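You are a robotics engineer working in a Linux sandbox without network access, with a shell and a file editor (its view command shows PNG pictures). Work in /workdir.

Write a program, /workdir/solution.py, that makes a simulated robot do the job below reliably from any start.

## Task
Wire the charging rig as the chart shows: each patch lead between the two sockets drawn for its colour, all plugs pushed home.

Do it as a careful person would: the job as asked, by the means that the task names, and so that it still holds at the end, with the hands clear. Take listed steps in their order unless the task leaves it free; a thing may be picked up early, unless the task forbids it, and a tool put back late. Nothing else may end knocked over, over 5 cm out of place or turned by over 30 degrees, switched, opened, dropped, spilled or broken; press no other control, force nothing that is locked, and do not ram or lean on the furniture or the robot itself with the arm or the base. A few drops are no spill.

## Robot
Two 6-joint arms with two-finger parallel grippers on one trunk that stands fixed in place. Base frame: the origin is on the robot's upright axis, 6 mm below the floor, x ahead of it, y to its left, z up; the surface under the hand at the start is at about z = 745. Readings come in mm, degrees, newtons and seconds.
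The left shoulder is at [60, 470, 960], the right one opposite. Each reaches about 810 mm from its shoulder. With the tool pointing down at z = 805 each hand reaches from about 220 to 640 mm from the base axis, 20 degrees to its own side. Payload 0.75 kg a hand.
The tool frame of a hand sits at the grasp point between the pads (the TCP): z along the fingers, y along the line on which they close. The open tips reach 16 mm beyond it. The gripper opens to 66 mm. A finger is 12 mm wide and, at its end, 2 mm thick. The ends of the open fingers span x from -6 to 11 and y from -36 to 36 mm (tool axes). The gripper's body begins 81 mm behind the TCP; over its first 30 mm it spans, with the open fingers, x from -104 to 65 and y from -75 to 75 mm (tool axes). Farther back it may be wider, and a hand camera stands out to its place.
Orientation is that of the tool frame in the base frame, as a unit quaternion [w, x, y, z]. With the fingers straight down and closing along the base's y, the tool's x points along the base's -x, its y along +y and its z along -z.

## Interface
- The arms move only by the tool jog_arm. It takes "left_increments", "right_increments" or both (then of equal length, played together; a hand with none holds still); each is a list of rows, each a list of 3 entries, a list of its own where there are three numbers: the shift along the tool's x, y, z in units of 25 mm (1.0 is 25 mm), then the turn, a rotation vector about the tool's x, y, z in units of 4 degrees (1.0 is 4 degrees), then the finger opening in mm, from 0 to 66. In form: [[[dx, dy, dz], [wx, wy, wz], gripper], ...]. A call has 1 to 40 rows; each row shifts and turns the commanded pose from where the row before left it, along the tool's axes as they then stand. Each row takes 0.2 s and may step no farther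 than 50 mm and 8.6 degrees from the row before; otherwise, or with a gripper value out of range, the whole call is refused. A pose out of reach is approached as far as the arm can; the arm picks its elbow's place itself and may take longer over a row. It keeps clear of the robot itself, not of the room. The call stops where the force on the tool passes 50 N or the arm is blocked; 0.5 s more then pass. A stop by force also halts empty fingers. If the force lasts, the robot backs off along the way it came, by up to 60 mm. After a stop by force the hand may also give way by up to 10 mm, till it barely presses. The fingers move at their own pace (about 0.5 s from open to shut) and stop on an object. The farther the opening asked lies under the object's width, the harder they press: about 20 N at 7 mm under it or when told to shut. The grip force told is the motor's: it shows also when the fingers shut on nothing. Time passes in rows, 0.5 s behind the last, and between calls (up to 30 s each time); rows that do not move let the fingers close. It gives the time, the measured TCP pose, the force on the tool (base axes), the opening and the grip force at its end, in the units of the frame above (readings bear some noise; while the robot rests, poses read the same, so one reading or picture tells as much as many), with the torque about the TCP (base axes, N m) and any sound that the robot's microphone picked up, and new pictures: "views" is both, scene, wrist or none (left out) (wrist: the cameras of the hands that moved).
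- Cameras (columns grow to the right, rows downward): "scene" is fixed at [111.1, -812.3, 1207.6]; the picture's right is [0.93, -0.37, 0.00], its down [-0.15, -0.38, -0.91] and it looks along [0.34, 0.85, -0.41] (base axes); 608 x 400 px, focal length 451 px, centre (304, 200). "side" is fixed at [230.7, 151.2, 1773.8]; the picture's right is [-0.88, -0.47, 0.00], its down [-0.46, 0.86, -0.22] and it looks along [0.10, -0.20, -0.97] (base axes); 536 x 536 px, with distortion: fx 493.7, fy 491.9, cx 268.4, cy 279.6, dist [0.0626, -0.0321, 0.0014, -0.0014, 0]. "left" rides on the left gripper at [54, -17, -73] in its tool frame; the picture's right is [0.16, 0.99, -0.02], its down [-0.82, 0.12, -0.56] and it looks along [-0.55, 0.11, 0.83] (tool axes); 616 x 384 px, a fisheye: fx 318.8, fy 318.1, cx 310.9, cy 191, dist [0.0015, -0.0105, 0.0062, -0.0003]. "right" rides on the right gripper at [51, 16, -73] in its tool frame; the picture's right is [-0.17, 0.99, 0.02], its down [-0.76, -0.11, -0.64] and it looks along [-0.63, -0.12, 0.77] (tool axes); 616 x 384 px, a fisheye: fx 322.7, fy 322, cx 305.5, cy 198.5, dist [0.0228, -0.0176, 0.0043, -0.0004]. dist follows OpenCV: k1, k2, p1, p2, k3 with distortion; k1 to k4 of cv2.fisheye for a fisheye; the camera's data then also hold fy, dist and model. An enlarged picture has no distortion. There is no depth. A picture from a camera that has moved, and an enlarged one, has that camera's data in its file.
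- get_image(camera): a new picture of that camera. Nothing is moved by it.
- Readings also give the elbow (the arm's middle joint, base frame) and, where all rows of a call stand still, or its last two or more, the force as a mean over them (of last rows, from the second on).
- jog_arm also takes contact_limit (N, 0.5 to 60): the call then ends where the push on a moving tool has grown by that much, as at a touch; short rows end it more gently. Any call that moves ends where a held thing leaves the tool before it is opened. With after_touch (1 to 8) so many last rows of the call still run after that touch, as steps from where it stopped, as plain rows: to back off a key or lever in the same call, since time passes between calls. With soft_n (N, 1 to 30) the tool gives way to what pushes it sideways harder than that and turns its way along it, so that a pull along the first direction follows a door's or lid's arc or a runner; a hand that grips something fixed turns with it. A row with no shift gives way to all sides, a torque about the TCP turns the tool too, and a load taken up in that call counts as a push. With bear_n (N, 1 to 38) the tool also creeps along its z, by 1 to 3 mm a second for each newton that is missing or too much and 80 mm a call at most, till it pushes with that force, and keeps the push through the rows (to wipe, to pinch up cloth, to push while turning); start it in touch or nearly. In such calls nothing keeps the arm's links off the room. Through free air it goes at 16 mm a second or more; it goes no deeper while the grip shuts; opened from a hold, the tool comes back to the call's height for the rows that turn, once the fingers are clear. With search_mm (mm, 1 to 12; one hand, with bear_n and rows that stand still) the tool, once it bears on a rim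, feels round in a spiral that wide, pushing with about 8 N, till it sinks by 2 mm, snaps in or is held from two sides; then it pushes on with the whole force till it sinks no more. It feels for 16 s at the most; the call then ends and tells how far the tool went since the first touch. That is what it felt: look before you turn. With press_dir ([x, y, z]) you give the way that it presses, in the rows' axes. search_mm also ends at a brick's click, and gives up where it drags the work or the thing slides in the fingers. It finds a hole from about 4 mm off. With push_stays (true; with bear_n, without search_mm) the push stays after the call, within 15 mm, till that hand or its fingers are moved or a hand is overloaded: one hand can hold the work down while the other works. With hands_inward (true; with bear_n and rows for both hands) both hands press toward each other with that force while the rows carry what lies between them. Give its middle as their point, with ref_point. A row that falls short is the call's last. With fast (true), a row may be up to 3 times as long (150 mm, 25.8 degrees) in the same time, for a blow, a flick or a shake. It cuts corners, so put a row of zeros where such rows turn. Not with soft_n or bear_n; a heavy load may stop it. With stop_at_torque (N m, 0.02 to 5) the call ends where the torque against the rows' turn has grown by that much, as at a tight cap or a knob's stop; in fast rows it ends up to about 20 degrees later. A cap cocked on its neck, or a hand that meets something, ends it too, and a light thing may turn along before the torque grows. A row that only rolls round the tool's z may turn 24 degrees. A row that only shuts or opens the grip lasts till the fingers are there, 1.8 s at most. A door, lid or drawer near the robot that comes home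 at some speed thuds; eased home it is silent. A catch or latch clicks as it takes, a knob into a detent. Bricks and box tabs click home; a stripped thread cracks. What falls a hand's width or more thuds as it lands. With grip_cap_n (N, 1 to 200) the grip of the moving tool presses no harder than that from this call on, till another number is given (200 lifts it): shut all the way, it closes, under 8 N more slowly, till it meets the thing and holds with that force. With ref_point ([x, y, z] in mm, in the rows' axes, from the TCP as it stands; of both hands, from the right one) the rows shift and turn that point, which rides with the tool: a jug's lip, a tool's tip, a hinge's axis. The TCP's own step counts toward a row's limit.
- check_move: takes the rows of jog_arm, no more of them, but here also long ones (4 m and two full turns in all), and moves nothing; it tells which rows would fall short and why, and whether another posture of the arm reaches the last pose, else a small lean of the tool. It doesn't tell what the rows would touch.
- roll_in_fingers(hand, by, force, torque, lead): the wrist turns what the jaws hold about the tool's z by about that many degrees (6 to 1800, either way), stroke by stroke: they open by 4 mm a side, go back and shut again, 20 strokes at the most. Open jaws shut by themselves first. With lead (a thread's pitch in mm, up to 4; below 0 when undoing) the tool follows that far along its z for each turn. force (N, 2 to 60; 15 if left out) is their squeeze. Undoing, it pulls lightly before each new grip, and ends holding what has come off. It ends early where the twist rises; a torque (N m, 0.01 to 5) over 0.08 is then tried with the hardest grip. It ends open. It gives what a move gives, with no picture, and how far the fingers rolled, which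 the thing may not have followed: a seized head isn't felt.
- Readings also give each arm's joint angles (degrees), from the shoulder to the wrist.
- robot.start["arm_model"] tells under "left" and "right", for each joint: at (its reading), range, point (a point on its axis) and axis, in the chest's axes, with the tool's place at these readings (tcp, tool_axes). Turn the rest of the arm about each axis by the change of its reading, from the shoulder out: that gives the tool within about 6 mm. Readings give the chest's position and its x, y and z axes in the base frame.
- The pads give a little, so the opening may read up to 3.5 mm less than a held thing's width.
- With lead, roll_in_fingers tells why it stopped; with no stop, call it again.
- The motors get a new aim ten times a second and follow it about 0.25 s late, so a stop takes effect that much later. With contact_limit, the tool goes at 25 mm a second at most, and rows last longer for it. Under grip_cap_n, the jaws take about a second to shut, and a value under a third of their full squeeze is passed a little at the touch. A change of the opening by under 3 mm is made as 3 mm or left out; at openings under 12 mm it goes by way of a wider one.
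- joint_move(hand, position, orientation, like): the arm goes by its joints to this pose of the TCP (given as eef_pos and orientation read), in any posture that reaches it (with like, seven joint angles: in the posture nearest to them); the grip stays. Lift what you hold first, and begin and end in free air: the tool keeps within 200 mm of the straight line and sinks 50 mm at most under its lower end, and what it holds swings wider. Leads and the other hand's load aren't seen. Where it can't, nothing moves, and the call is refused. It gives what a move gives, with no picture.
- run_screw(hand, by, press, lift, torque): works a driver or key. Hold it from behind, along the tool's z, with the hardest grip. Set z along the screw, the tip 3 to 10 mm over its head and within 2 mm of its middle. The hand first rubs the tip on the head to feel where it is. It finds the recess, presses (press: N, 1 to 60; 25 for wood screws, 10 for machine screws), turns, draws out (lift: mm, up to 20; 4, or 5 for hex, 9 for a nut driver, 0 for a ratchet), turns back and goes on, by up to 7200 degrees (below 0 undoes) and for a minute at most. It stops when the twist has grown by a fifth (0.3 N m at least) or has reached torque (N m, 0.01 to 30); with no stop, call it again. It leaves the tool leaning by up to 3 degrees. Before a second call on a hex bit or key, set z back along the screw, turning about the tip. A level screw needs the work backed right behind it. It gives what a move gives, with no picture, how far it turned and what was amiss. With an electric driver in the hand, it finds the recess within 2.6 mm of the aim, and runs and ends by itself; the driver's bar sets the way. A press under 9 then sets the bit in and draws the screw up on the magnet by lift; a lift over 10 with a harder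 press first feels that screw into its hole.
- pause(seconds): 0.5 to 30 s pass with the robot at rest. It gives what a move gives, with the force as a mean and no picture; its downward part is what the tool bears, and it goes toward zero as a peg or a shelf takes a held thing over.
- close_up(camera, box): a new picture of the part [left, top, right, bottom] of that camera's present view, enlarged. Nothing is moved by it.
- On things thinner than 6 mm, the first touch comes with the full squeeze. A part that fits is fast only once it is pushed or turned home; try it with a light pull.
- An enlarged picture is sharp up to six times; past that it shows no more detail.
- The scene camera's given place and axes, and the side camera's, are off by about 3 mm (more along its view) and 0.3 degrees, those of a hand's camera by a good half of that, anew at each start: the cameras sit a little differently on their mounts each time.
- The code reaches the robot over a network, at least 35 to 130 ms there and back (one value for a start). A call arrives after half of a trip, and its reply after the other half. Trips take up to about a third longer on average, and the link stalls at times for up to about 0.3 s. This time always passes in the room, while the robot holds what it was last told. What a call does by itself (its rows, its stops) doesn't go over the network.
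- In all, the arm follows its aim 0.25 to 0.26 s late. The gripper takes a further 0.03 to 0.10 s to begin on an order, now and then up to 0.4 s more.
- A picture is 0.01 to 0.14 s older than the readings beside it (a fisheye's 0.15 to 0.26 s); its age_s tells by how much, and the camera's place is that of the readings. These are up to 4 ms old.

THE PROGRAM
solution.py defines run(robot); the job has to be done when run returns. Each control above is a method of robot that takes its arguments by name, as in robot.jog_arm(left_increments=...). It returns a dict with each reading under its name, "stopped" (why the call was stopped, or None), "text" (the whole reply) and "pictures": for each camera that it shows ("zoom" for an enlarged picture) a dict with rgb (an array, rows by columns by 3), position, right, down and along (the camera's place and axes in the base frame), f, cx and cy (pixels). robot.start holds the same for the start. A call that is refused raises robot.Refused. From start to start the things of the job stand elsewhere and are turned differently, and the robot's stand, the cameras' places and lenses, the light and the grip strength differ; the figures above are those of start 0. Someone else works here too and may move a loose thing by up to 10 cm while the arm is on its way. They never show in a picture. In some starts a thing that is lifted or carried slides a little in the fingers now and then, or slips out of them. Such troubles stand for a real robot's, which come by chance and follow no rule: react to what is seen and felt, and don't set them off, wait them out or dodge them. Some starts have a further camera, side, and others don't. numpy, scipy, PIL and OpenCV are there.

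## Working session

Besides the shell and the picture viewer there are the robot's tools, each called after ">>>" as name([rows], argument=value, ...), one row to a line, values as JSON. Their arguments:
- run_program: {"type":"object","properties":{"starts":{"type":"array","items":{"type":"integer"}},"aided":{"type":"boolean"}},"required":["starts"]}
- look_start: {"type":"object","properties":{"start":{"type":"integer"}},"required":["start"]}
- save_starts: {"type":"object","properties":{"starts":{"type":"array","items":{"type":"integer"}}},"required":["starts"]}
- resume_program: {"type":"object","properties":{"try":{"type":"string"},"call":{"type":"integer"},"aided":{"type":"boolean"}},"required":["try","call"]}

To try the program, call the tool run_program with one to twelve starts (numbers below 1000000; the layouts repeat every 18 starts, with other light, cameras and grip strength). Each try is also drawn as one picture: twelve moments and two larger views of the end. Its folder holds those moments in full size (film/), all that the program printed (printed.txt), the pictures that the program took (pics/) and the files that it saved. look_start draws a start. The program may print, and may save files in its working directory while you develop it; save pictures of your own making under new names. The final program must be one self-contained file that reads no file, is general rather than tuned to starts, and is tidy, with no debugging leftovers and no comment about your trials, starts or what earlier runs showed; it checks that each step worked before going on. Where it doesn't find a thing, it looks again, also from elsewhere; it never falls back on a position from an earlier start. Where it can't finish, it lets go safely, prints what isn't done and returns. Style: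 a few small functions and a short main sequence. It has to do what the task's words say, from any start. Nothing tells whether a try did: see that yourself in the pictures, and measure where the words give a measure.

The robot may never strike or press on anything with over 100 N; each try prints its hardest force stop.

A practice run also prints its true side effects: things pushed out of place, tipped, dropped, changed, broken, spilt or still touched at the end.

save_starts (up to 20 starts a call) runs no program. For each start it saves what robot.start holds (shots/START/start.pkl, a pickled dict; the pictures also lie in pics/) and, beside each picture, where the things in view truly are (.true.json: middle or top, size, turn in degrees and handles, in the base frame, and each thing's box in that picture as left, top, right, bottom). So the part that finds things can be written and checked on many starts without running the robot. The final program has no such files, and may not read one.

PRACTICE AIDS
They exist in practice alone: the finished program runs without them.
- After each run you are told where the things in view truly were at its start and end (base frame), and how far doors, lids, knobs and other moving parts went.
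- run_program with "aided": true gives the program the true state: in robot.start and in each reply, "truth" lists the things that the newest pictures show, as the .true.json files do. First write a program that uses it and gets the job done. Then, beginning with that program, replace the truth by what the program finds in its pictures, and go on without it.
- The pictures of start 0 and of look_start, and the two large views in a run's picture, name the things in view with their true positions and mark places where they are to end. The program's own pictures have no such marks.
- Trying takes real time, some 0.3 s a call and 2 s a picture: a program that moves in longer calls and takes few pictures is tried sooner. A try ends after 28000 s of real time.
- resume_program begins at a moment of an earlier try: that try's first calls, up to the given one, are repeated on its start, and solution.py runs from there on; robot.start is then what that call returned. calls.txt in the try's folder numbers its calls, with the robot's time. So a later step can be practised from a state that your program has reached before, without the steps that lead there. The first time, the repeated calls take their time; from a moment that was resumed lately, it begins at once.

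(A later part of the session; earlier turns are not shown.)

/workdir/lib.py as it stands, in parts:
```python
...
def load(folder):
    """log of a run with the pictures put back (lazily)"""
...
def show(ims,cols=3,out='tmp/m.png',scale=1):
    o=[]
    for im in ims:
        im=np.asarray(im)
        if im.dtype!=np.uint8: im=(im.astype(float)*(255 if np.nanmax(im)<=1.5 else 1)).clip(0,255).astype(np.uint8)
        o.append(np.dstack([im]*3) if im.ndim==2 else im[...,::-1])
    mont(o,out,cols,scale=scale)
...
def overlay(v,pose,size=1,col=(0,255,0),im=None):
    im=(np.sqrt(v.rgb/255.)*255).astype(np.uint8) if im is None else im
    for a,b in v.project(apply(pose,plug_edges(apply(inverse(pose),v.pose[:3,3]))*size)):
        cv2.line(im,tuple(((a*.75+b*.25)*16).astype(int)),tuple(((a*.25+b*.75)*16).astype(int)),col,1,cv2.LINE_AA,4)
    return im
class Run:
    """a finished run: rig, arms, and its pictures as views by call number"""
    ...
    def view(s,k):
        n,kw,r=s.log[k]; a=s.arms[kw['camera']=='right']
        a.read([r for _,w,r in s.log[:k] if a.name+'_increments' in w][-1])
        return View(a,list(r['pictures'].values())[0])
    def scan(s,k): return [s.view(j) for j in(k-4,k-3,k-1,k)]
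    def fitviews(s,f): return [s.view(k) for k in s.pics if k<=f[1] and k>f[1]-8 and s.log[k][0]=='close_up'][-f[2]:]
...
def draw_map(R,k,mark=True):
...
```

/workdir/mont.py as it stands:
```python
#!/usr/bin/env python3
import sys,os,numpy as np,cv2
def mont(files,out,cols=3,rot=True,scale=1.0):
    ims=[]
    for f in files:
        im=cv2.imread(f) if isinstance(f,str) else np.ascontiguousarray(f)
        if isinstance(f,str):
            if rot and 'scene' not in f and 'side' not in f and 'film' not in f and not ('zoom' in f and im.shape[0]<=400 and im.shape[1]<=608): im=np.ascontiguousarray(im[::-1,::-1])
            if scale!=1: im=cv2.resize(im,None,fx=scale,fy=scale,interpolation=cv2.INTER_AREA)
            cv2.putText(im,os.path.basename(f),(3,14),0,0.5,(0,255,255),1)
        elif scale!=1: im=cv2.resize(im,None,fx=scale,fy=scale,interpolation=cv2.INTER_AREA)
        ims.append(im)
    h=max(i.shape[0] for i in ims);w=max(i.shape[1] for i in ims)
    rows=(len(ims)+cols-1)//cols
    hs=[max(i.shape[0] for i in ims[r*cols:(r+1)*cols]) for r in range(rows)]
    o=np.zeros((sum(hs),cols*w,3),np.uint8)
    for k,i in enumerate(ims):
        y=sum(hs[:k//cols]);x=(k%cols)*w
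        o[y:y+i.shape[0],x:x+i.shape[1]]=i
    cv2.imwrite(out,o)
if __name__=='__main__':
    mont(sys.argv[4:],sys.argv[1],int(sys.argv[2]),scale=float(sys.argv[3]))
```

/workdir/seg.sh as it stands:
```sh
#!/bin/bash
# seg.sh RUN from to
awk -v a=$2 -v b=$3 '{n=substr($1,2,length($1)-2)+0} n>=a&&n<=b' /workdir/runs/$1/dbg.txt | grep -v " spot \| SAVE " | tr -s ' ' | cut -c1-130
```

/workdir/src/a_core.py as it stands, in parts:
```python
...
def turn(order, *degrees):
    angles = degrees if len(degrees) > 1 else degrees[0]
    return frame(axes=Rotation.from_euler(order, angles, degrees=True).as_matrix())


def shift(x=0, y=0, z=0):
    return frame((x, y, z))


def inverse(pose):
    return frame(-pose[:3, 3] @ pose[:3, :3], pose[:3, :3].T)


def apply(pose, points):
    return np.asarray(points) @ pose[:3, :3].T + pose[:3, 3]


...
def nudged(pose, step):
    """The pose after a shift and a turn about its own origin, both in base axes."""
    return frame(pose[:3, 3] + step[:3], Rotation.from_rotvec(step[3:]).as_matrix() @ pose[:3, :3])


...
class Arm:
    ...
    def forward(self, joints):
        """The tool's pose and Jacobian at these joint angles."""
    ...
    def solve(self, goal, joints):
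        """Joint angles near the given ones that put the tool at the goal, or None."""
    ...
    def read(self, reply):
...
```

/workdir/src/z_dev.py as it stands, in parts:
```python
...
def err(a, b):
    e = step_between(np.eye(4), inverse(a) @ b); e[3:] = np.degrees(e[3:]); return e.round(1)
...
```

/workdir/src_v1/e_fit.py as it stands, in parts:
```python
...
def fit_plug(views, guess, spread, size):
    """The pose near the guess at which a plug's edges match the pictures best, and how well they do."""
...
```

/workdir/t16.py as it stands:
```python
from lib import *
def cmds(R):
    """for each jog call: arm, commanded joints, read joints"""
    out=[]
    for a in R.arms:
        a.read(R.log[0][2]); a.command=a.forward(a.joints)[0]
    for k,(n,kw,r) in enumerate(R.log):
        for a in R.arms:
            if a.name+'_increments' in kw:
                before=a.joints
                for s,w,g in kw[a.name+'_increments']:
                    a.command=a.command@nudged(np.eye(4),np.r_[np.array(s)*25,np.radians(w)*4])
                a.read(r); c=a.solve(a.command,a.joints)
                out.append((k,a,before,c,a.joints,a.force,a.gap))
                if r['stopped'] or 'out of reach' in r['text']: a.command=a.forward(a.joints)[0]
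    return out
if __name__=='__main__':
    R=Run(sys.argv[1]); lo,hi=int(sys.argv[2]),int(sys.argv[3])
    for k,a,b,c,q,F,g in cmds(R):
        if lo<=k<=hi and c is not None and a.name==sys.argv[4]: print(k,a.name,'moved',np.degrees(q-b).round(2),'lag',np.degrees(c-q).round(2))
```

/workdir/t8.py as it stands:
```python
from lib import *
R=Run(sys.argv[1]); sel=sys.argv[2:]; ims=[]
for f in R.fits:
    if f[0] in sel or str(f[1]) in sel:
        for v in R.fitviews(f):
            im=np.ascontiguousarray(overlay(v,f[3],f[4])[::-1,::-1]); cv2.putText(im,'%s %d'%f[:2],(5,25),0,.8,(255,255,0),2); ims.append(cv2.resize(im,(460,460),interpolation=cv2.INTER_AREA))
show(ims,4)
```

```bash
cd /workdir && cat > t17.py <<'EOF'
from t16 import *
import re
for d in sorted(glob.glob('runs/%s*'%sys.argv[1])):
    R=Run(d[5:]); C={k:x for k,*x in cmds(R)}
    print(d)
    for f in R.fits:
        if f[0]!='lying': continue
        o=''
        for k in range(f[1]-1,f[1]+4):
            if k not in C: continue
            a,b,c,q,F,g=C[k]; p=inverse(f[3])@a.forward(q+a.offsets)[0]
            o+=' | %5.1f %5.1f %5.1f'%tuple(apply(p,(11,0,16)))
        print('%3d'%f[1],a.name[0],'q1 %3d q5 %3d'%tuple(np.degrees(q[[0,4]])),o)
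EOF
python t17.py 024
```

```text
runs/024_start0
105 l q1  51 q5  53  | -42.4   2.0  39.6 | -26.9  -2.3  18.7 | -27.8   0.2   1.5 | -24.2  -4.2  -2.9
166 r q1  49 q5  34  | -40.4  -1.9  42.9 | -28.0  -0.4  13.6 | -26.2   6.9   5.7 | -25.8   7.6   4.4
runs/024_start1
111 l q1  51 q5  41  | -42.8  -1.6  44.5 | -27.1   3.2  13.6 | -27.5   1.3   0.2 | -26.4   0.9  -4.9
150 l q1  51 q5  38  | -37.2  -1.1  49.2 | -26.6  -0.4  15.9 | -24.5  -0.4   1.9 | -21.9   0.1  -4.0
183 l q1  20 q5  14  | -40.2   2.0  50.9 | -40.0  -1.6  16.6 | -40.4  -0.1  -1.2 | -25.2  -2.1  -3.6
219 l q1  23 q5  19  | -43.6  -2.3  43.2 | -24.5  -0.3  15.8 | -26.0  -0.8   1.5 | -21.6   0.7  -4.6
242 l q1  51 q5  35  | -48.7   5.7  34.4 | -29.3   3.3  13.2 | -24.8   1.9   4.1 | -23.7   1.2  -4.0
274 l q1  21 q5  20  | -45.1   0.3  46.4 | -26.4   0.5  17.7 | -26.9  -0.2   1.4 | -24.4  -1.7  -6.2
306 l q1  34 q5  38  | -45.9  -2.0  35.2 | -29.4  -0.6  13.3 | -28.0   0.6   1.6 | -23.4  -2.2  -3.7
runs/024_start2
113 r q1  52 q5  26  | -44.1  -3.0  38.8 | -26.2  -0.5  16.5 | -24.3   0.7   3.5 | -22.6   1.2  -3.9
146 r q1  50 q5  26  | -42.8  -3.1  44.7 | -26.0  -1.2  16.4 | -25.0   2.0   4.4 | -21.3   2.5  -1.9
179 r q1  32 q5  26  | -49.0   1.4  38.7 | -30.7  -0.1  14.5 | -26.8   1.1   1.6 | -23.4  -0.5  -5.6
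202 r q1  54 q5  24  | -43.5  -3.4  43.1 | -26.5  -1.7  14.4 | -23.1   2.1   3.6 | -22.2   1.7  -4.8
233 r q1  59 q5  38  | -42.8  -5.0  37.3 | -26.7  -2.1  14.4 | -24.9   0.8   3.6 | -23.7   0.4  -4.6
264 l q1  54 q5  29  | -45.4   3.0  30.4 | -28.8   0.2  11.5 | -24.6  -2.0   3.6 | -22.0  -1.4  -3.7
298 r q1  43 q5  43  | -42.2   2.8  45.3 | -28.1  -0.0  15.7 | -26.9   1.1   2.7 | -24.0   0.4  -5.9
329 r q1  44 q5  23  | -45.8  -4.5  41.3 | -25.3  -2.0  17.6 | -25.3  -0.5   2.8 | -23.6   2.0  -3.8
363 l q1  54 q5  54  | -44.1   1.6  41.5 | -29.2   2.1  11.9 | -26.8  -3.3   3.2 | -26.5  -3.6  -3.6
414 l q1  41 q5  23  | -44.6  -2.1  37.4 | -26.5  -1.7  14.6 | -26.1  -1.4   1.6 | -21.6  -3.1  -4.8
445 l q1  34 q5  19  | -44.9   0.7  40.6 | -27.6   0.8  13.7 | -25.5   0.1  -0.0 | -22.9  -0.8  -5.2
477 l q1  31 q5  28  | -40.8  -2.3  45.8 | -27.0  -1.8  13.6 | -24.7  -3.3   4.5 | -22.4  -6.3   1.2
runs/024_start3
103 l q1  41 q5  38  | -43.4  -3.0  48.3 | -26.9   0.6  14.1 | -26.8   0.1   1.0 | -23.7  -0.1  -5.7
134 l q1  56 q5  59  | -43.5  -2.6  47.9 | -27.5   2.2  14.1 | -26.9  -0.1   2.2 | -24.6   0.7  -4.4
166 r q1  46 q5  27  | -45.1  -0.8  34.4 | -27.1   2.0  15.9 | -21.0   4.0   7.5 | -23.2   3.5  -4.3
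197 r q1  50 q5  33  | -43.7  -3.2  33.5 | -28.2  -0.5  15.0 | -25.2  -0.0   3.7 | -22.8   0.1  -3.6
230 l q1  52 q5  20  | -45.4  -1.5  40.0 | -25.0  -4.5  18.9 | -26.2  -1.7   3.2 | -25.4  -0.1  -4.8
263 l q1  39 q5  31  | -45.1  -0.5  47.7 | -28.8   1.1  13.3 | -28.0   0.3   0.8 | -25.1  -0.2  -6.2
296 l q1  38 q5  61  | -43.9  -1.8  46.0 | -26.1   0.5  14.4 | -27.5  -0.7   2.8 | -24.3  -0.1  -5.9
328 l q1  37 q5  33  | -42.5  -1.1  44.7 | -68.3  -0.0  17.1 | -71.0  -2.5  -0.6 | -39.2  -4.7  -6.8
359 l q1  32 q5  36  | -43.2  -1.6  45.5 | -27.2   1.1  14.0 | -28.2  -0.0   1.3 | -24.3   0.8  -4.9
391 r q1  44 q5  32  | -43.8   1.8  42.4 | -27.4   2.5  17.0 | -25.6   5.5   5.7 | -23.2   7.5   5.1
runs/024_start4
103 r q1  42 q5  25  | -43.5  -3.4  41.0 | -25.7  -2.4  17.3 | -26.9   0.4   1.2 | -25.3   0.6  -6.1
134 r q1  45 q5  48  | -45.2   2.5  46.2 | -26.3  -1.1  13.6 | -25.9   2.3   3.2 | -24.0  -0.8  -5.3
165 r q1  28 q5  30  | -43.7   0.9  48.0 | -25.9   1.0  15.8 | -25.5   0.2   2.5 | -23.5   0.5  -4.7
197 l q1  55 q5  49  | -39.9   3.4  38.6 | -23.4   0.1  16.5 | -25.2   0.1   2.3 | -25.8  -0.6  -5.2
230 r q1  31 q5  48  | -43.6   2.3  45.7 | -27.3   2.2  14.8 | -27.2   2.4   3.0 | -24.1   0.2  -5.7
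261 r q1  38 q5  25  | -44.1  -1.1  37.6 | -25.5   0.2  19.0 | -24.0   0.9   5.1 | -21.7   1.8  -2.4
293 l q1  50 q5  23  | -44.0   0.8  33.1 | -24.6  -2.6  15.6 | -24.9  -2.2   2.5 | -23.9  -2.7  -5.7
325 r q1  52 q5  54  | -44.4   1.9  43.7 | -24.2  -0.6  15.6 | -25.3  -2.3   0.2 | -23.3  -1.3  -6.5
348 l q1  53 q5  41  | -41.5  -1.5  46.1 | -27.8  -0.6  14.5 | -27.9  -0.9   2.7 | -26.3  -0.4  -5.4
381 l q1  33 q5  23  | -41.1  -1.7  45.6 | -27.8  -2.6  10.8 | -23.8   0.4   2.7 | -20.5   0.4  -4.0
434 r q1  49 q5  28  | -45.5  -0.3  34.7 | -30.3  -2.9  11.4 | -27.7  -0.6  -0.3 | -24.5  -0.1  -6.7
464 l q1  37 q5  22  | -42.8  -0.3  43.3 | -31.6  -1.2  15.5 | -30.3  -3.3   3.1 | -23.2  -4.1  -4.7
495 l q1  38 q5  61  | -45.0  -2.1  44.5 | -45.5  -0.4  15.3 | -45.2  -1.7  -2.3 | -31.9  -1.3  -6.5
561 l q1  36 q5  46  | -41.6  -3.5  45.8 | -28.0  -1.3  13.8 | -27.4  -2.6   1.6 | -25.7  -1.9  -6.1
runs/024_start5
107 r q1  48 q5  35  | -43.7  -4.0  33.8 | -27.7  -1.5  12.7 | -24.3   0.5   3.4 | -21.6   0.4  -3.7
139 l q1  35 q5  25  | -44.3  -0.7  44.4 | -29.1  -0.6  13.9 | -26.4  -3.2   1.7 | -24.7  -2.7  -4.4
172 l q1  32 q5  48  | -44.2   2.0  43.0 | -29.0   0.2  15.1 | -26.9   0.8   1.1 | -23.7   0.1  -5.6
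205 l q1  36 q5  37  | -39.9  -1.9  45.7 | -26.4   0.1  14.1 | -25.7  -2.0   3.0 | -23.5  -3.3  -4.0
239 l q1  39 q5  22  | -41.4   2.0  41.7 | -26.1   0.1  14.0 | -24.7  -1.7   3.2 | -22.2  -2.6  -3.8
272 l q1  59 q5  40  | -36.4   1.9  44.7 | -22.2   1.1  14.7 | -23.0   1.3   2.5 | -22.1   0.9  -4.1
305 r q1  54 q5  43  | -44.6  -0.9  36.9 | -26.2   1.4  18.5 | -25.6   2.1   4.8 | -23.4   1.5  -3.4
runs/024_start6
101 r q1  43 q5  43  | -38.7  -0.1  45.3 | -30.1  -1.2  13.9 | -26.6   3.0   3.2 | -26.1   4.1  -4.5
133 r q1  45 q5  47  | -43.5   1.3  44.5 | -29.2  -0.9  12.7 | -27.0  -0.5   1.2 | -22.6  -1.5  -6.2
164 r q1  60 q5  60  | -42.5   2.0  41.7 | -26.4   3.3  20.3 | -23.0  -0.9   1.3 | -22.1  -2.0  -6.9
196 r q1  24 q5  15  | -43.7   0.6  45.1 | -38.8  -0.7  12.4 | -33.9   1.3  -3.8 | -23.5   2.5  -6.2
227 r q1  32 q5  29  | -44.3  -0.5  40.8 | -28.7   0.3  13.8 | -26.7   2.1   3.5 | -24.3   1.8  -4.9
258 r q1  30 q5  49  | -43.3  -1.1  43.1 | -29.4   0.3  15.1 | -27.7   0.6   0.8 | -25.2  -0.0  -6.6
291 r q1  29 q5  19  | -42.3   2.5  41.0 | -22.8   5.6  22.4 | -24.9   8.7   9.2 | -21.7  11.2   6.2
runs/024_start8
105 r q1  58 q5  54  | -41.1   2.0  46.3 | -26.6   0.8  15.4 | -27.8   1.0   2.0 | -25.3   0.7  -5.6
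137 r q1  41 q5  18  | -46.7   0.1  39.3 | -27.9  -0.6  15.6 | -24.8   2.0   3.5 | -22.4   2.4  -3.7
169 l q1  53 q5  34  | -43.2   1.6  34.8 | -25.2  -1.7  21.1 | -23.7  -3.1   7.4 | -22.3  -1.8  -2.3
201 r q1  55 q5  28  | -43.2  -0.4  35.3 | -23.9   0.6  20.5 | -23.9   1.9   8.5 | -24.2   2.2   0.3
234 r q1  40 q5  20  | -43.5   0.3  43.3 | -25.4   0.1  16.4 | -25.1   1.2   2.3 | -23.6   1.6  -4.6
267 l q1  50 q5  59  | -39.4  -1.6  42.6 | -28.0  -0.9  14.4 | -26.5  -0.1   0.5 | -23.9   1.4  -7.1
299 l q1  24 q5  26  | -41.8   1.1  38.9 | -28.3   2.2  11.3 | -22.3  -3.3   5.5 | -20.8  -3.2  -3.3
332 r q1  35 q5  22  | -45.3   0.1  39.6 | -27.6   2.3  15.8 | -25.9   1.5   2.8 | -24.4   1.4  -5.1
367 r q1  45 q5  52  | -43.7   3.3  44.3 | -35.4   0.6  13.3 | -34.6   0.1  -1.4 | -23.6  -0.8  -6.1
434 r q1  44 q5  45  | -44.0   1.8  46.4 | -25.2  -1.1  14.1 | -27.8   2.6   2.4 | -25.3   1.3  -5.6
466 l q1  48 q5  34  | -41.2  -2.9  47.8 | -26.2  -1.8  15.4 | -26.9  -1.5   2.6 | -22.7  -4.5  -5.1
498 l q1  33 q5  24  | -41.5  -2.9  42.0 | -32.4  -0.5  16.1 | -30.9   0.4   1.5 | -19.7  -0.2  -2.5
531 l q1  28 q5  53  | -43.1  -4.8  46.5 | -27.6   0.9  13.4 | -27.5   0.7   0.5 | -25.8   1.1  -5.0
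```

```bash
cd /workdir && cat > t18.py <<'EOF'
from lib import *
D={}
for d in sorted(glob.glob('runs/024*')):
    R=Run(d[5:]); txt=open(d+'/dbg.txt').read().split('\n')
    bad=set()
    for l in txt:
        w=l.split()
        if len(w)>1 and w[0][0]=='[' and w[0][1:-1].isdigit():
            k=int(w[0][1:-1])
            if w[1] in('push',): bad|={k,k+1,k+2}
            if w[1]=='probe': bad|={k}
            if w[1]=='down': bad|={k,k+1}|({k-1} if w[-2]!='0' else set())|({k-2} if w[-2]=='10' else set())
    for a in R.arms:
        a.read(R.log[0][2]); a.command=a.forward(a.joints)[0]; out=[]
        for k,(n,kw,r) in enumerate(R.log):
            if a.name+'_increments' in kw:
                before=a.joints; cs=[a.command]
                for s,w,g in kw[a.name+'_increments']:
                    a.command=a.command@nudged(np.eye(4),np.r_[np.array(s)*25,np.radians(w)*4])
                    if np.any(s) or np.any(w): cs.append(a.command)
                a.read(r); c=a.solve(a.command,a.joints)
                if len(cs)>1 and c is not None and k not in bad:
                    p=a.solve(cs[-2],c)
                    if p is not None: out.append((k,before,p,c,a.joints,a.forward(a.joints)[1],a.gap,np.linalg.norm(cs[-1][:3,3]-cs[-2][:3,3]),a.force,np.array(r[a.name+'_ft_torque'])))
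                if r['stopped'] or 'out of reach' in r['text']: a.command=a.forward(a.joints)[0]
        D[d,a.name]=out
pickle.dump(D,open('tmp/lag.pkl','wb'))
EOF
python t18.py; cat > t19.py <<'EOF'
import pickle,numpy as np
np.set_printoptions(precision=2,suppress=True,linewidth=200)
D=pickle.load(open('tmp/lag.pkl','rb'))
for key,out in list(D.items()):
    o=key[0][-2:]+key[1][0]
    for j in range(4):
        X=[];Y=[]
        for k,b,p,c,q,J,g,st,F,T in out:
            s=np.sign(c[j]-p[j])
            if abs(np.degrees(c[j]-p[j]))>0.1 and s*np.degrees(q[j]-b[j])>0.8:
                X.append([s,J[2,j]/400 if j else 0,1,np.degrees(c[j]-p[j])]);Y.append(np.degrees(c[j]-q[j]))
        X=np.array(X);Y=np.array(Y); r=[]
        for cols in([0,2],[0,1,2],[0,1,2,3]):
            w=np.linalg.lstsq(X[:,cols],Y,rcond=None)[0]; r.append((Y-X[:,cols]@w).std())
        o+=' | %s %s'%(w,np.array(r))
    print(o.replace('  ',' '))
EOF
python t19.py
```

```text
t0l | [ 0.18 -0.  0.04 -0.08] [0.26 0.26 0.23] | [ 1.18 0.99 0.86 -0.04] [0.38 0.3 0.29] | [ 0.13 -0.59 -0.33 0.05] [0.46 0.45 0.44] | [-0.1 -1.66 -0.48 0.08] [0.51 0.5 0.49]
t0r | [ 0.25 -0.  0.04 -0.08] [0.27 0.27 0.23] | [0.99 1.18 1.11 0. ] [0.39 0.27 0.27] | [ 0.4  0.13 -0.01 0.04] [0.35 0.35 0.34] | [-0.18 -1.46 -0.17 0.09] [0.41 0.4 0.37]
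t1l | [ 0.15 -0.  -0.04 -0.02] [0.21 0.21 0.2 ] | [ 1.16 1.59 1.2 -0.02] [0.48 0.28 0.28] | [ 0.24 -1.43 -0.79 0.01] [0.4 0.38 0.38] | [ 0.14 -0.97 -0.3  0.04] [0.67 0.66 0.66]
t1r | [ 0.26 0.  0.04 -0.1 ] [0.28 0.28 0.19] | [0.96 1.15 1.22 0.01] [0.41 0.3 0.3 ] | [ 0.19 -1.95 -1.62 0.05] [0.36 0.36 0.33] | [-0.6 -0.74 -0.53 0.2 ] [0.43 0.43 0.36]
t2l | [ 0.11 0.  0.09 -0.03] [0.31 0.31 0.31] | [ 1.02 1.13 1.06 -0.04] [0.44 0.3 0.3 ] | [ 0.36 -0.64 -0.67 0. ] [0.37 0.36 0.36] | [ 0.21 -4.74 -0.87 0.01] [0.56 0.51 0.51]
t2r | [ 0.19 -0.  -0.07 -0.04] [0.24 0.24 0.23] | [ 1.07 1.22 0.94 -0.05] [0.41 0.25 0.24] | [ 0.34 -0.71 -0.34 0.03] [0.37 0.36 0.36] | [ 0.09 -1.49 -0.66 0.06] [0.43 0.43 0.41]
t3l | [ 0.17 0.  0.17 -0.03] [0.23 0.23 0.23] | [ 1.21 0.88 0.74 -0.05] [0.33 0.24 0.22] | [ 0.37 -0.18 -0.01 0.02] [0.27 0.27 0.27] | [ 0.08 -1.78 -1.13 0.03] [0.78 0.77 0.77]
t3r | [ 0.18 0.  0.11 -0.04] [0.2 0.2 0.19] | [ 1.09 1.26 1.07 -0.05] [0.44 0.27 0.26] | [ 0.35 -1.12 -0.88 -0.01] [0.39 0.38 0.38] | [ 0.03 -1.86 -0.6  0.04] [0.38 0.37 0.37]
t4l | [ 0.21 0.  0.11 -0.07] [0.23 0.23 0.2 ] | [ 0.99 1.1  1.13 -0.02] [0.38 0.25 0.25] | [ 0.43 -0.23 -0.61 0. ] [0.44 0.44 0.44] | [-0.09 -2.06 -0.73 0.06] [0.48 0.47 0.46]
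t4r | [ 0.14 0.  0.01 -0.02] [0.22 0.22 0.21] | [ 1.17 1.46 1.27 -0.04] [0.46 0.27 0.26] | [ 0.44 -2.56 -1.76 -0.01] [0.4 0.36 0.36] | [ 0.03 0.26 -0.36 0.04] [0.44 0.44 0.44]
t5l | [ 0.15 -0.  0.01 -0.02] [0.18 0.18 0.18] | [ 1.  1.36 1.24 -0.01] [0.39 0.21 0.21] | [ 0.26 -0.35 -0.19 0.02] [0.34 0.34 0.33] | [-0.19 -1.23 -0.45 0.09] [0.45 0.45 0.42]
t5r | [ 0.21 0.  -0.03 -0.06] [0.21 0.21 0.18] | [ 1.16 1.25 1.35 -0.04] [0.42 0.25 0.24] | [ 0.46 -0.34 -0.39 -0.01] [0.35 0.35 0.35] | [ 0.01 -2.45 -0.31 0.05] [0.37 0.35 0.34]
t6l | [-0.01 -0.  0.27 -0.04] [0.26 0.26 0.26] | [ 0.95 0.86 0.91 -0.03] [0.35 0.28 0.28] | [ 0.28 -0.26 -0.42 0. ] [0.35 0.35 0.35] | [-0.18 -4.71 -0.78 0.12] [0.54 0.5 0.48]
t6r | [ 0.16 0.  -0.04 0.01] [0.2 0.2 0.2] | [ 1.16 1.19 1.16 -0.05] [0.43 0.32 0.31] | [ 0.25 -1.48 -1.21 0.03] [0.4 0.39 0.38] | [ 0.2 -1.02 -0.61 0. ] [0.43 0.42 0.42]
t8l | [ 0.22 0.  -0.02 -0.09] [0.27 0.27 0.23] | [ 1.07 1.13 1.15 -0.03] [0.42 0.3 0.29] | [ 0.24 0.17 -0.2  0.08] [0.43 0.42 0.4 ] | [-0.04 -2.79 -0.62 0.05] [0.5 0.48 0.47]
t8r | [ 0.25 0.  -0.01 -0.07] [0.23 0.23 0.2 ] | [ 1.15 1.27 1.2 -0.01] [0.36 0.2 0.2 ] | [ 0.43 -1.  -0.66 -0.01] [0.33 0.33 0.32] | [-0.03 -1.1 -0.74 0.05] [0.57 0.56 0.56]
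```

```bash
cd /workdir && ./seg.sh 024_start1 294 340; grep -h " hand " runs/024_start*/dbg.txt | tr -s ' ' | awk '{print}' | wc -l; python rep.py 024 all | grep -o "probes[0-9]" | sort | uniq -c; python t8.py 024_start1 $(./seg.sh 024_start1 294 340 | grep " hand " | tr -d '[]' | cut -d' ' -f1 | head -4)
```

```text
[294] home [-1. 0.1 0.2 1.1 -0.3 0.2] 0.50
[300] costs 3:0.60 11:1.39 8:1.48 4:1.86 1:3.20
[304] fit1 [-47.9 145.8 -2.4 -3.7 0. 31. ] 0.49 [-6.2 -0.7 -2.4 -3.5 1.1 -4. ] 2
[304] JOB black 3 left True [-47.9 145.8 -2.4 0. 0. 31. ] 26.00
[304] approach 3 0
[306] fit2 [-49.5 145.5 -0.9 -3. 7.7 29.7] 0.43
[310] down [-1.8 3.4 -3.1 0.6 0.3 -0.2] [-0.1 0.4 1.6] 5 3
[311] gap 10.10 0.94
[314] hand [-2.3 0.7 1.1 0.3 2.3 -0.4] 0.41 10.10
[317] aimed [-19.5 0.8 -0.6 0.1 0.1 -0.1] [-5.6 2.5 3.3]
[318] probe [-16.1 -1. -3.2 0.4 1.2 0.3] [-27.4 9.5 11.7]
[320] hand [ 2.1 -0.4 -0.3 0.1 11.7 0.1] 0.33 10.10
[323] aimed [-20.6 -0.8 -0.2 -0.2 0.1 -0. ] [-5.5 4.4 2.7]
[324] probe [-11.3 -2. -5. -0.1 1.1 -0.1] [-8. 2.6 1.4]
[326] hand [-1.6 0.2 0.7 0.1 0.4 0.3] 0.22 10.10
[329] aimed [-18.9 0.7 -0.1 -0.3 0.2 0.6] [-6.1 2. 2.9]
[330] probe [-12.8 -1.3 -6.4 -0.2 1.4 -0.2] [-7.9 3.4 -0.3]
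[332] hand [-0.8 -0.3 0.3 0.2 -1.3 -0.3] 0.25 10.10
[336] aimed [-19.1 -0. 0.6 -0. -0. -0. ] [-3.8 2.9 4.2]
[337] probe [-12.8 -1.2 -2.8 0. 0.3 -0.3] [-14.9 6.5 8.5]
[338] push 14 [-13. -0.9 -2.6 0.1 0.3 -0.7] [-8. -0.9 -3.5] 10.10 
[340] hand [ 0.3 0.1 -0.3 -0.2 0.3 -0. ] 0.20 10.10
[340] TROUBLE the plug does not sit right in the fingers
75
     62 probes1
      2 probes2
      1 probes4
```

View /workdir/tmp/m.png

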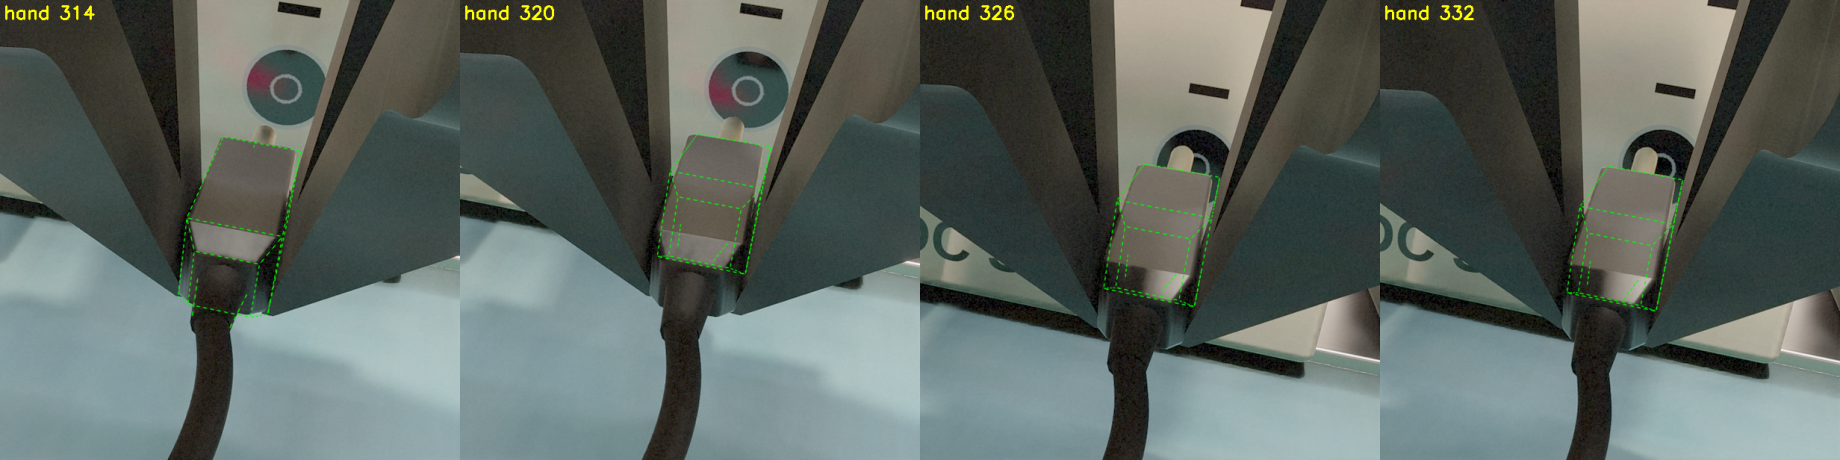

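```bash
cd /workdir && cat > t20.py <<'EOF'
from lib import *
R=Run('024_start1'); F={f[1]:f for f in R.fits}
v0=R.fitviews(F[314])[0]; held=inverse(F[314][3])@v0.tool; ims=[]
for k in (320,326,332,340):
    V=R.fitviews(F[k]); g=V[0].tool@inverse(held)
    for sp,g2 in (((3,1.2,2.5,.5,8,.3),g),((2,.3,1,.5,4,.3),g),((1,.3,1,.5,2,.3),g@shift(-17)@turn('y',-4)@shift(15))):
        p,m=fit_plug(V,g2,sp,R.rig.size); print(k,err(g,p),err(g@shift(-23),p@shift(-23)),round(m,2))
        if k<330: ims.append(cv2.resize(np.ascontiguousarray(overlay(V[0],p,R.rig.size)[::-1,::-1]),(600,600),interpolation=cv2.INTER_AREA)[100:480,130:480])
show(ims,6)
EOF
python t20.py
```

```text
320 [ 2.1 -0.4 -0.3  0.1 11.7  0.1] [ 2.6 -0.4  4.4  0.1 11.7  0.1] 0.33
320 [ 0.4 -0.3  1.1  0.3 -5.2 -0. ] [ 0.5 -0.2 -1.   0.3 -5.2 -0. ] 0.39
320 [-1.  -0.3  1.6  0.2 -3.2 -0.1] [-0.9 -0.3  0.3  0.2 -3.2 -0.1] 0.39
326 [ 2.6  0.8  0.5  0.1 -6.5  0.8] [ 2.7  0.5 -2.1  0.1 -6.5  0.8] 0.41
326 [ 2.1  0.8  0.8  0.2 -6.8  0.9] [ 2.2  0.4 -1.9  0.2 -6.8  0.9] 0.42
326 [ 2.1  0.8  0.6  0.  -6.3  0.9] [ 2.3  0.4 -1.9  0.  -6.3  0.9] 0.42
332 [ 2.1  0.5  0.9 -0.7 -7.3  0.4] [ 2.3  0.3 -2.  -0.7 -7.3  0.4] 0.42
332 [ 1.6  0.5  1.2 -0.1 -7.   0.5] [ 1.7  0.3 -1.7 -0.1 -7.   0.5] 0.42
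332 [ 1.2  0.5  1.3  0.1 -6.9  0.6] [ 1.3  0.2 -1.4  0.1 -6.9  0.6] 0.41
340 [ 2.9  0.5  0.4 -0.5 -8.1  0.1] [ 3.1  0.4 -2.8 -0.5 -8.1  0.1] 0.39
340 [ 2.1  0.4  0.8 -0.2 -7.6  0.3] [ 2.3  0.3 -2.3 -0.2 -7.6  0.3] 0.39
340 [ 1.9  0.5  0.8 -0.2 -7.1  0.4] [ 2.   0.3 -2.  -0.2 -7.1  0.4] 0.39
```

View /workdir/tmp/m.png

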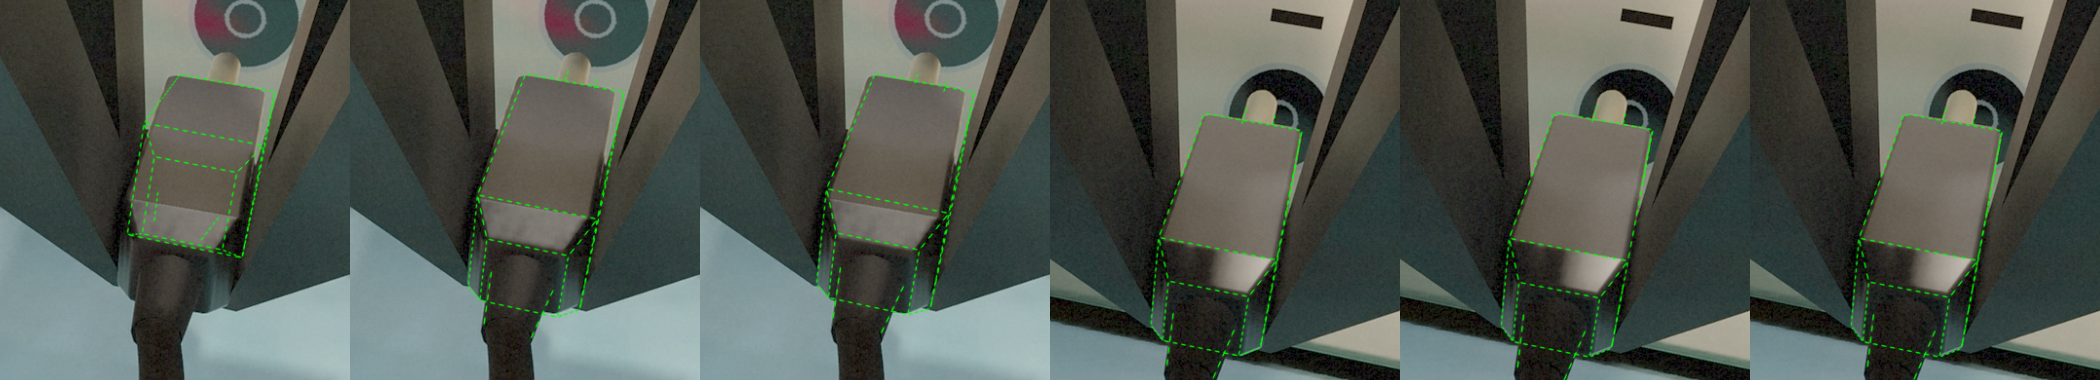

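```bash
cd /workdir && awk '{n=substr($1,2,length($1)-2)+0} n>=326&&n<=341' runs/024_start5/dbg.txt | tr -s ' ' | cut -c1-200 | head; cat t7.py; python - <<'EOF'
from lib import *
R=Run('024_start5'); a=draw_map(R,332)
R0=Run('024_start0'); b=draw_map(R0,141); c=draw_map(R0,160)
show([a,b,c],1,scale=1.5)
EOF
```

```text
[326] home [-0.3 -0.5 -0.2 0.7 0. 1.4] 0.49
[326] SAVE [0, 1, 2, 3, 4, 5, 7]
[332] spot black [ -10.43 125.21 -100. 0.61] [-10.43 317.79 100. 0.57] [-12.62 75.52 105. 0.56] [-11.62 274.52 105. 0.52]
[332] spot blue [-121.21 -308.43 -10. 1.1 ] [-110.21 -263.43 -10. 1.1 ]
[332] spot green [ -59.31 -144.08 25. 1.09] [ -35.31 -189.08 25. 1.06]
[332] costs 6:0.20 8:1.53 11:1.96 10:3.20 9:3.23
[336] fit1 [ 5. 133. 1.7 -1.8 -0.1 -3.4] 0.30 [-2.1 0.3 1.7 -1.8 -0.3 6.6] 2
[336] NOTE tug black left [-48.1 141.5 14.9 12. -15.2 -27.6]
[341] NOTE pinch 0.00 [ 2.3 -1.1 0.8 0.1 0.5 -0.1]
[341] Traceback (most recent call last):
from lib import *
R=Run(sys.argv[1]); ks=[int(a) for a in sys.argv[2:]] or R.scans
t=time.time(); show([draw_map(R,k) for k in ks],2); print(R.scans,time.time()-t)
```

View /workdir/tmp/m.png

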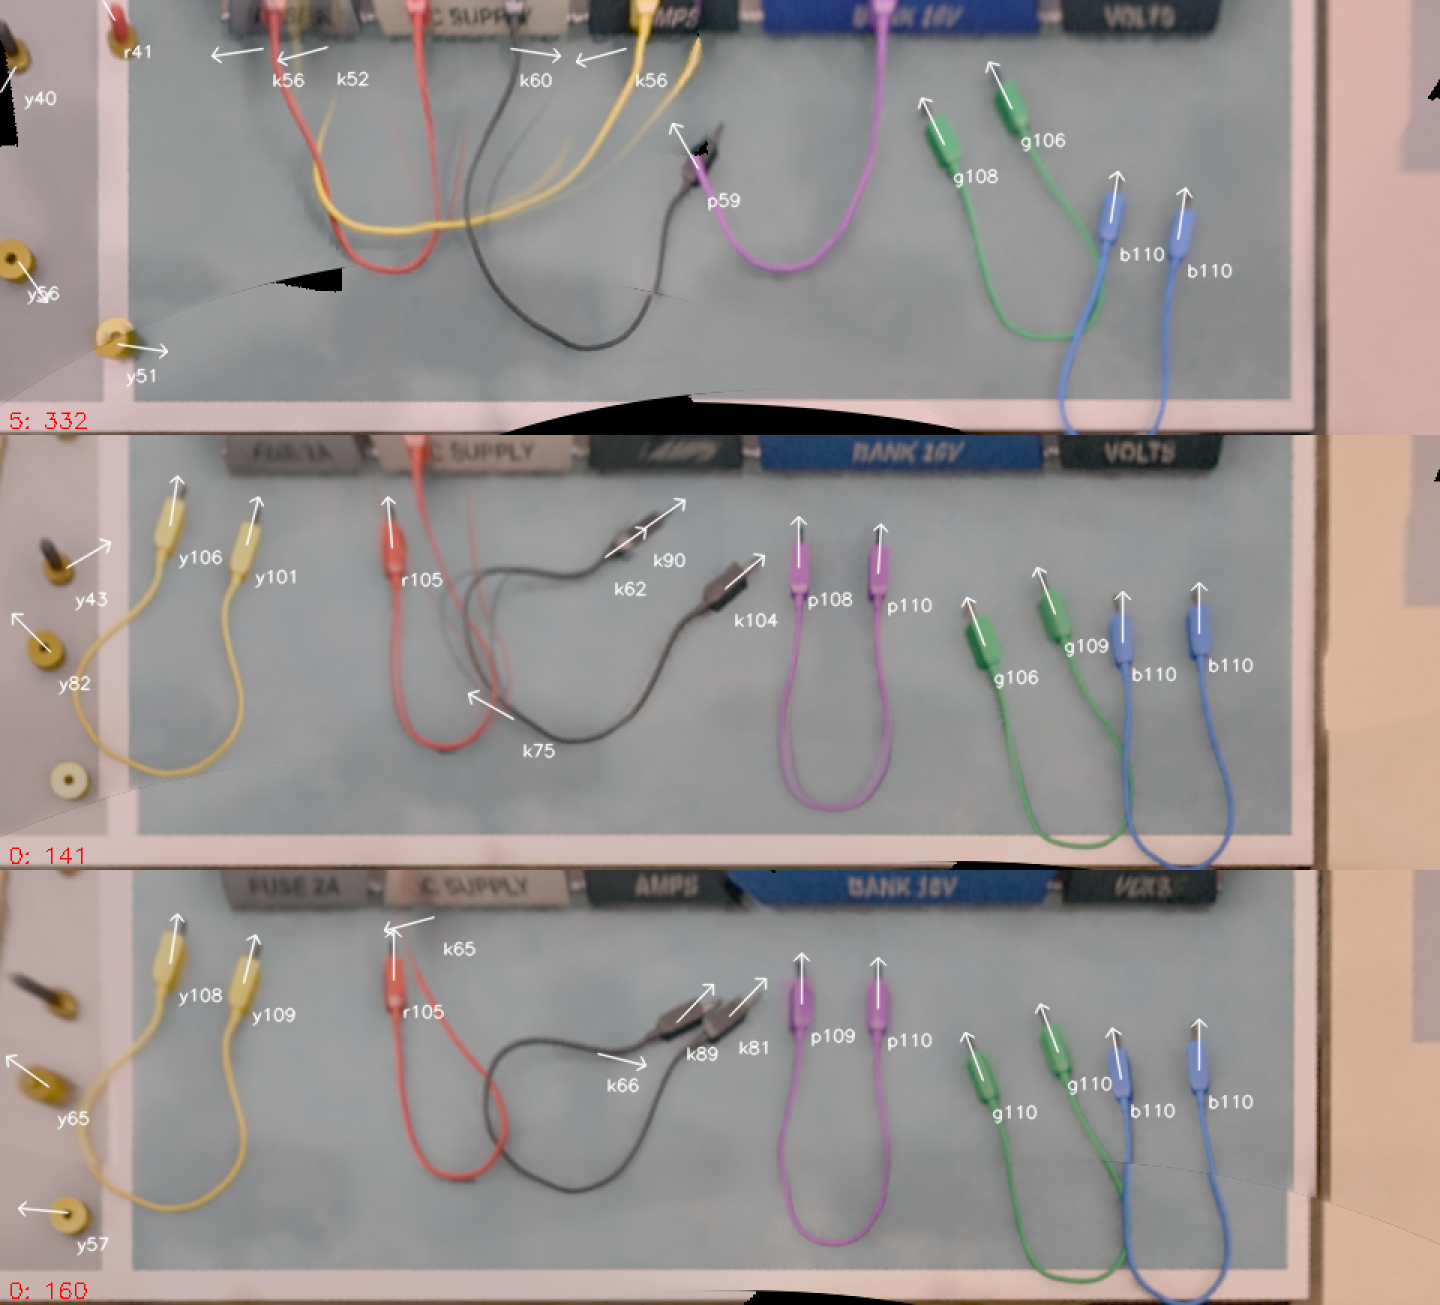

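```bash
cd /workdir && grep -h "NOTE\|TROUBLE" runs/024_start{0,2,4}/dbg.txt | tr -s ' ' | cut -c1-150; ./seg.sh 024_start0 141 150; ./seg.sh 024_start2 389 395; ./seg.sh 024_start2 408 413; ./seg.sh 024_start4 409 415;  ./seg.sh 024_start4 428 433; python - <<'EOF'
from lib import *
R=Run('024_start0'); R2=Run('024_start2');R4=Run('024_start4');R5=Run('024_start5')
g=lambda v:(np.sqrt(v.rgb/255.)*255).astype(np.uint8)[::-1,::-1]
show([g(R.view(144)),g(R2.view(392)),g(R4.view(412))]+[g(v) for v in R5.scan(332)],3,scale=1)
EOF
```

```text
[145] NOTE tug black left [-72.9 105.9 12.9 -11.6 -12.1 91.6]
[150] NOTE pinch 2.20 [ 1.1 -0.4 1.5 -0.2 0.2 0.1]
[171] TROUBLE something lies under the fingers
[186] TROUBLE the plug cannot be put in as it is held
[393] NOTE tug red left [-63.5 217.5 14.8 11.1 -15.9 -34.1]
[398] NOTE pinch 2.30 [ 3. -0.7 0.2 -0.1 0.4 0.3]
[482] TROUBLE something lies under the fingers
[332] TROUBLE the plug does not sit right in the fingers
[413] NOTE tug purple right [-118.6 -23.6 11.8 1.8 -11.9 17. ]
[418] NOTE pinch 2.00 [ 0.6 0.9 -0.4 0.1 -0.1 0.1]
[141] costs 3:0.20 7:0.22 9:0.30 0:1.04 6:1.21
[145] fit1 [-35.2 46.3 -1.4 -0.2 -1.1 -56.6] 0.51 [-1.8 1. -1.4 0.3 -1. -1.6] 2
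[145] NOTE tug black left [-72.9 105.9 12.9 -11.6 -12.1 91.6]
[150] NOTE pinch 2.20 [ 1.1 -0.4 1.5 -0.2 0.2 0.1]
[389] costs 0:1.23 4:1.90 1:3.42 4:3.42 2:3.56
[393] fit1 [-14.7 194.8 0.2 9.4 -5.5 -29.5] 0.43 [ 2.1 -0.9 0.2 10.3 -3.3 -4.6] 2
[393] NOTE tug red left [-63.5 217.5 14.8 11.1 -15.9 -34.1]
[408] costs 2:0.34 0:1.06 4:2.20 1:3.40 4:3.56
[412] fit1 [-41.5 149.9 -1.1 0.6 -0.8 -28.7] 0.43 [ 2.3 -1.2 -1.1 0.8 -0.7 -3.7] 2
[412] JOB red 2 left True [-41.5 149.9 -1.1 0. 0. -28.8] 18.00
[412] approach 3 0
[409] costs 5:0.30 4:0.77 1:3.23 4:3.28 1:6.71
[413] fit1 [ -73.6 -8.4 0. 4.4 -16.7 -156.4] 0.29 [-31.8 1.4 0. 0.1 18.6 171.9] 2
[413] NOTE tug purple right [-118.6 -23.6 11.8 1.8 -11.9 17. ]
[428] costs 5:0.00 4:0.56 1:3.63 4:3.63 1:6.56
[432] fit1 [-100.7 -16.1 -0.6 -0.4 -1.3 45.7] 0.35 [ 2.7 -0.6 -0.6 -0.9 -1. 0.7] 2
[432] JOB purple 5 right True [-100.7 -16.1 -0.6 0. 0. 45.7] 26.00
[432] approach 3 0
```

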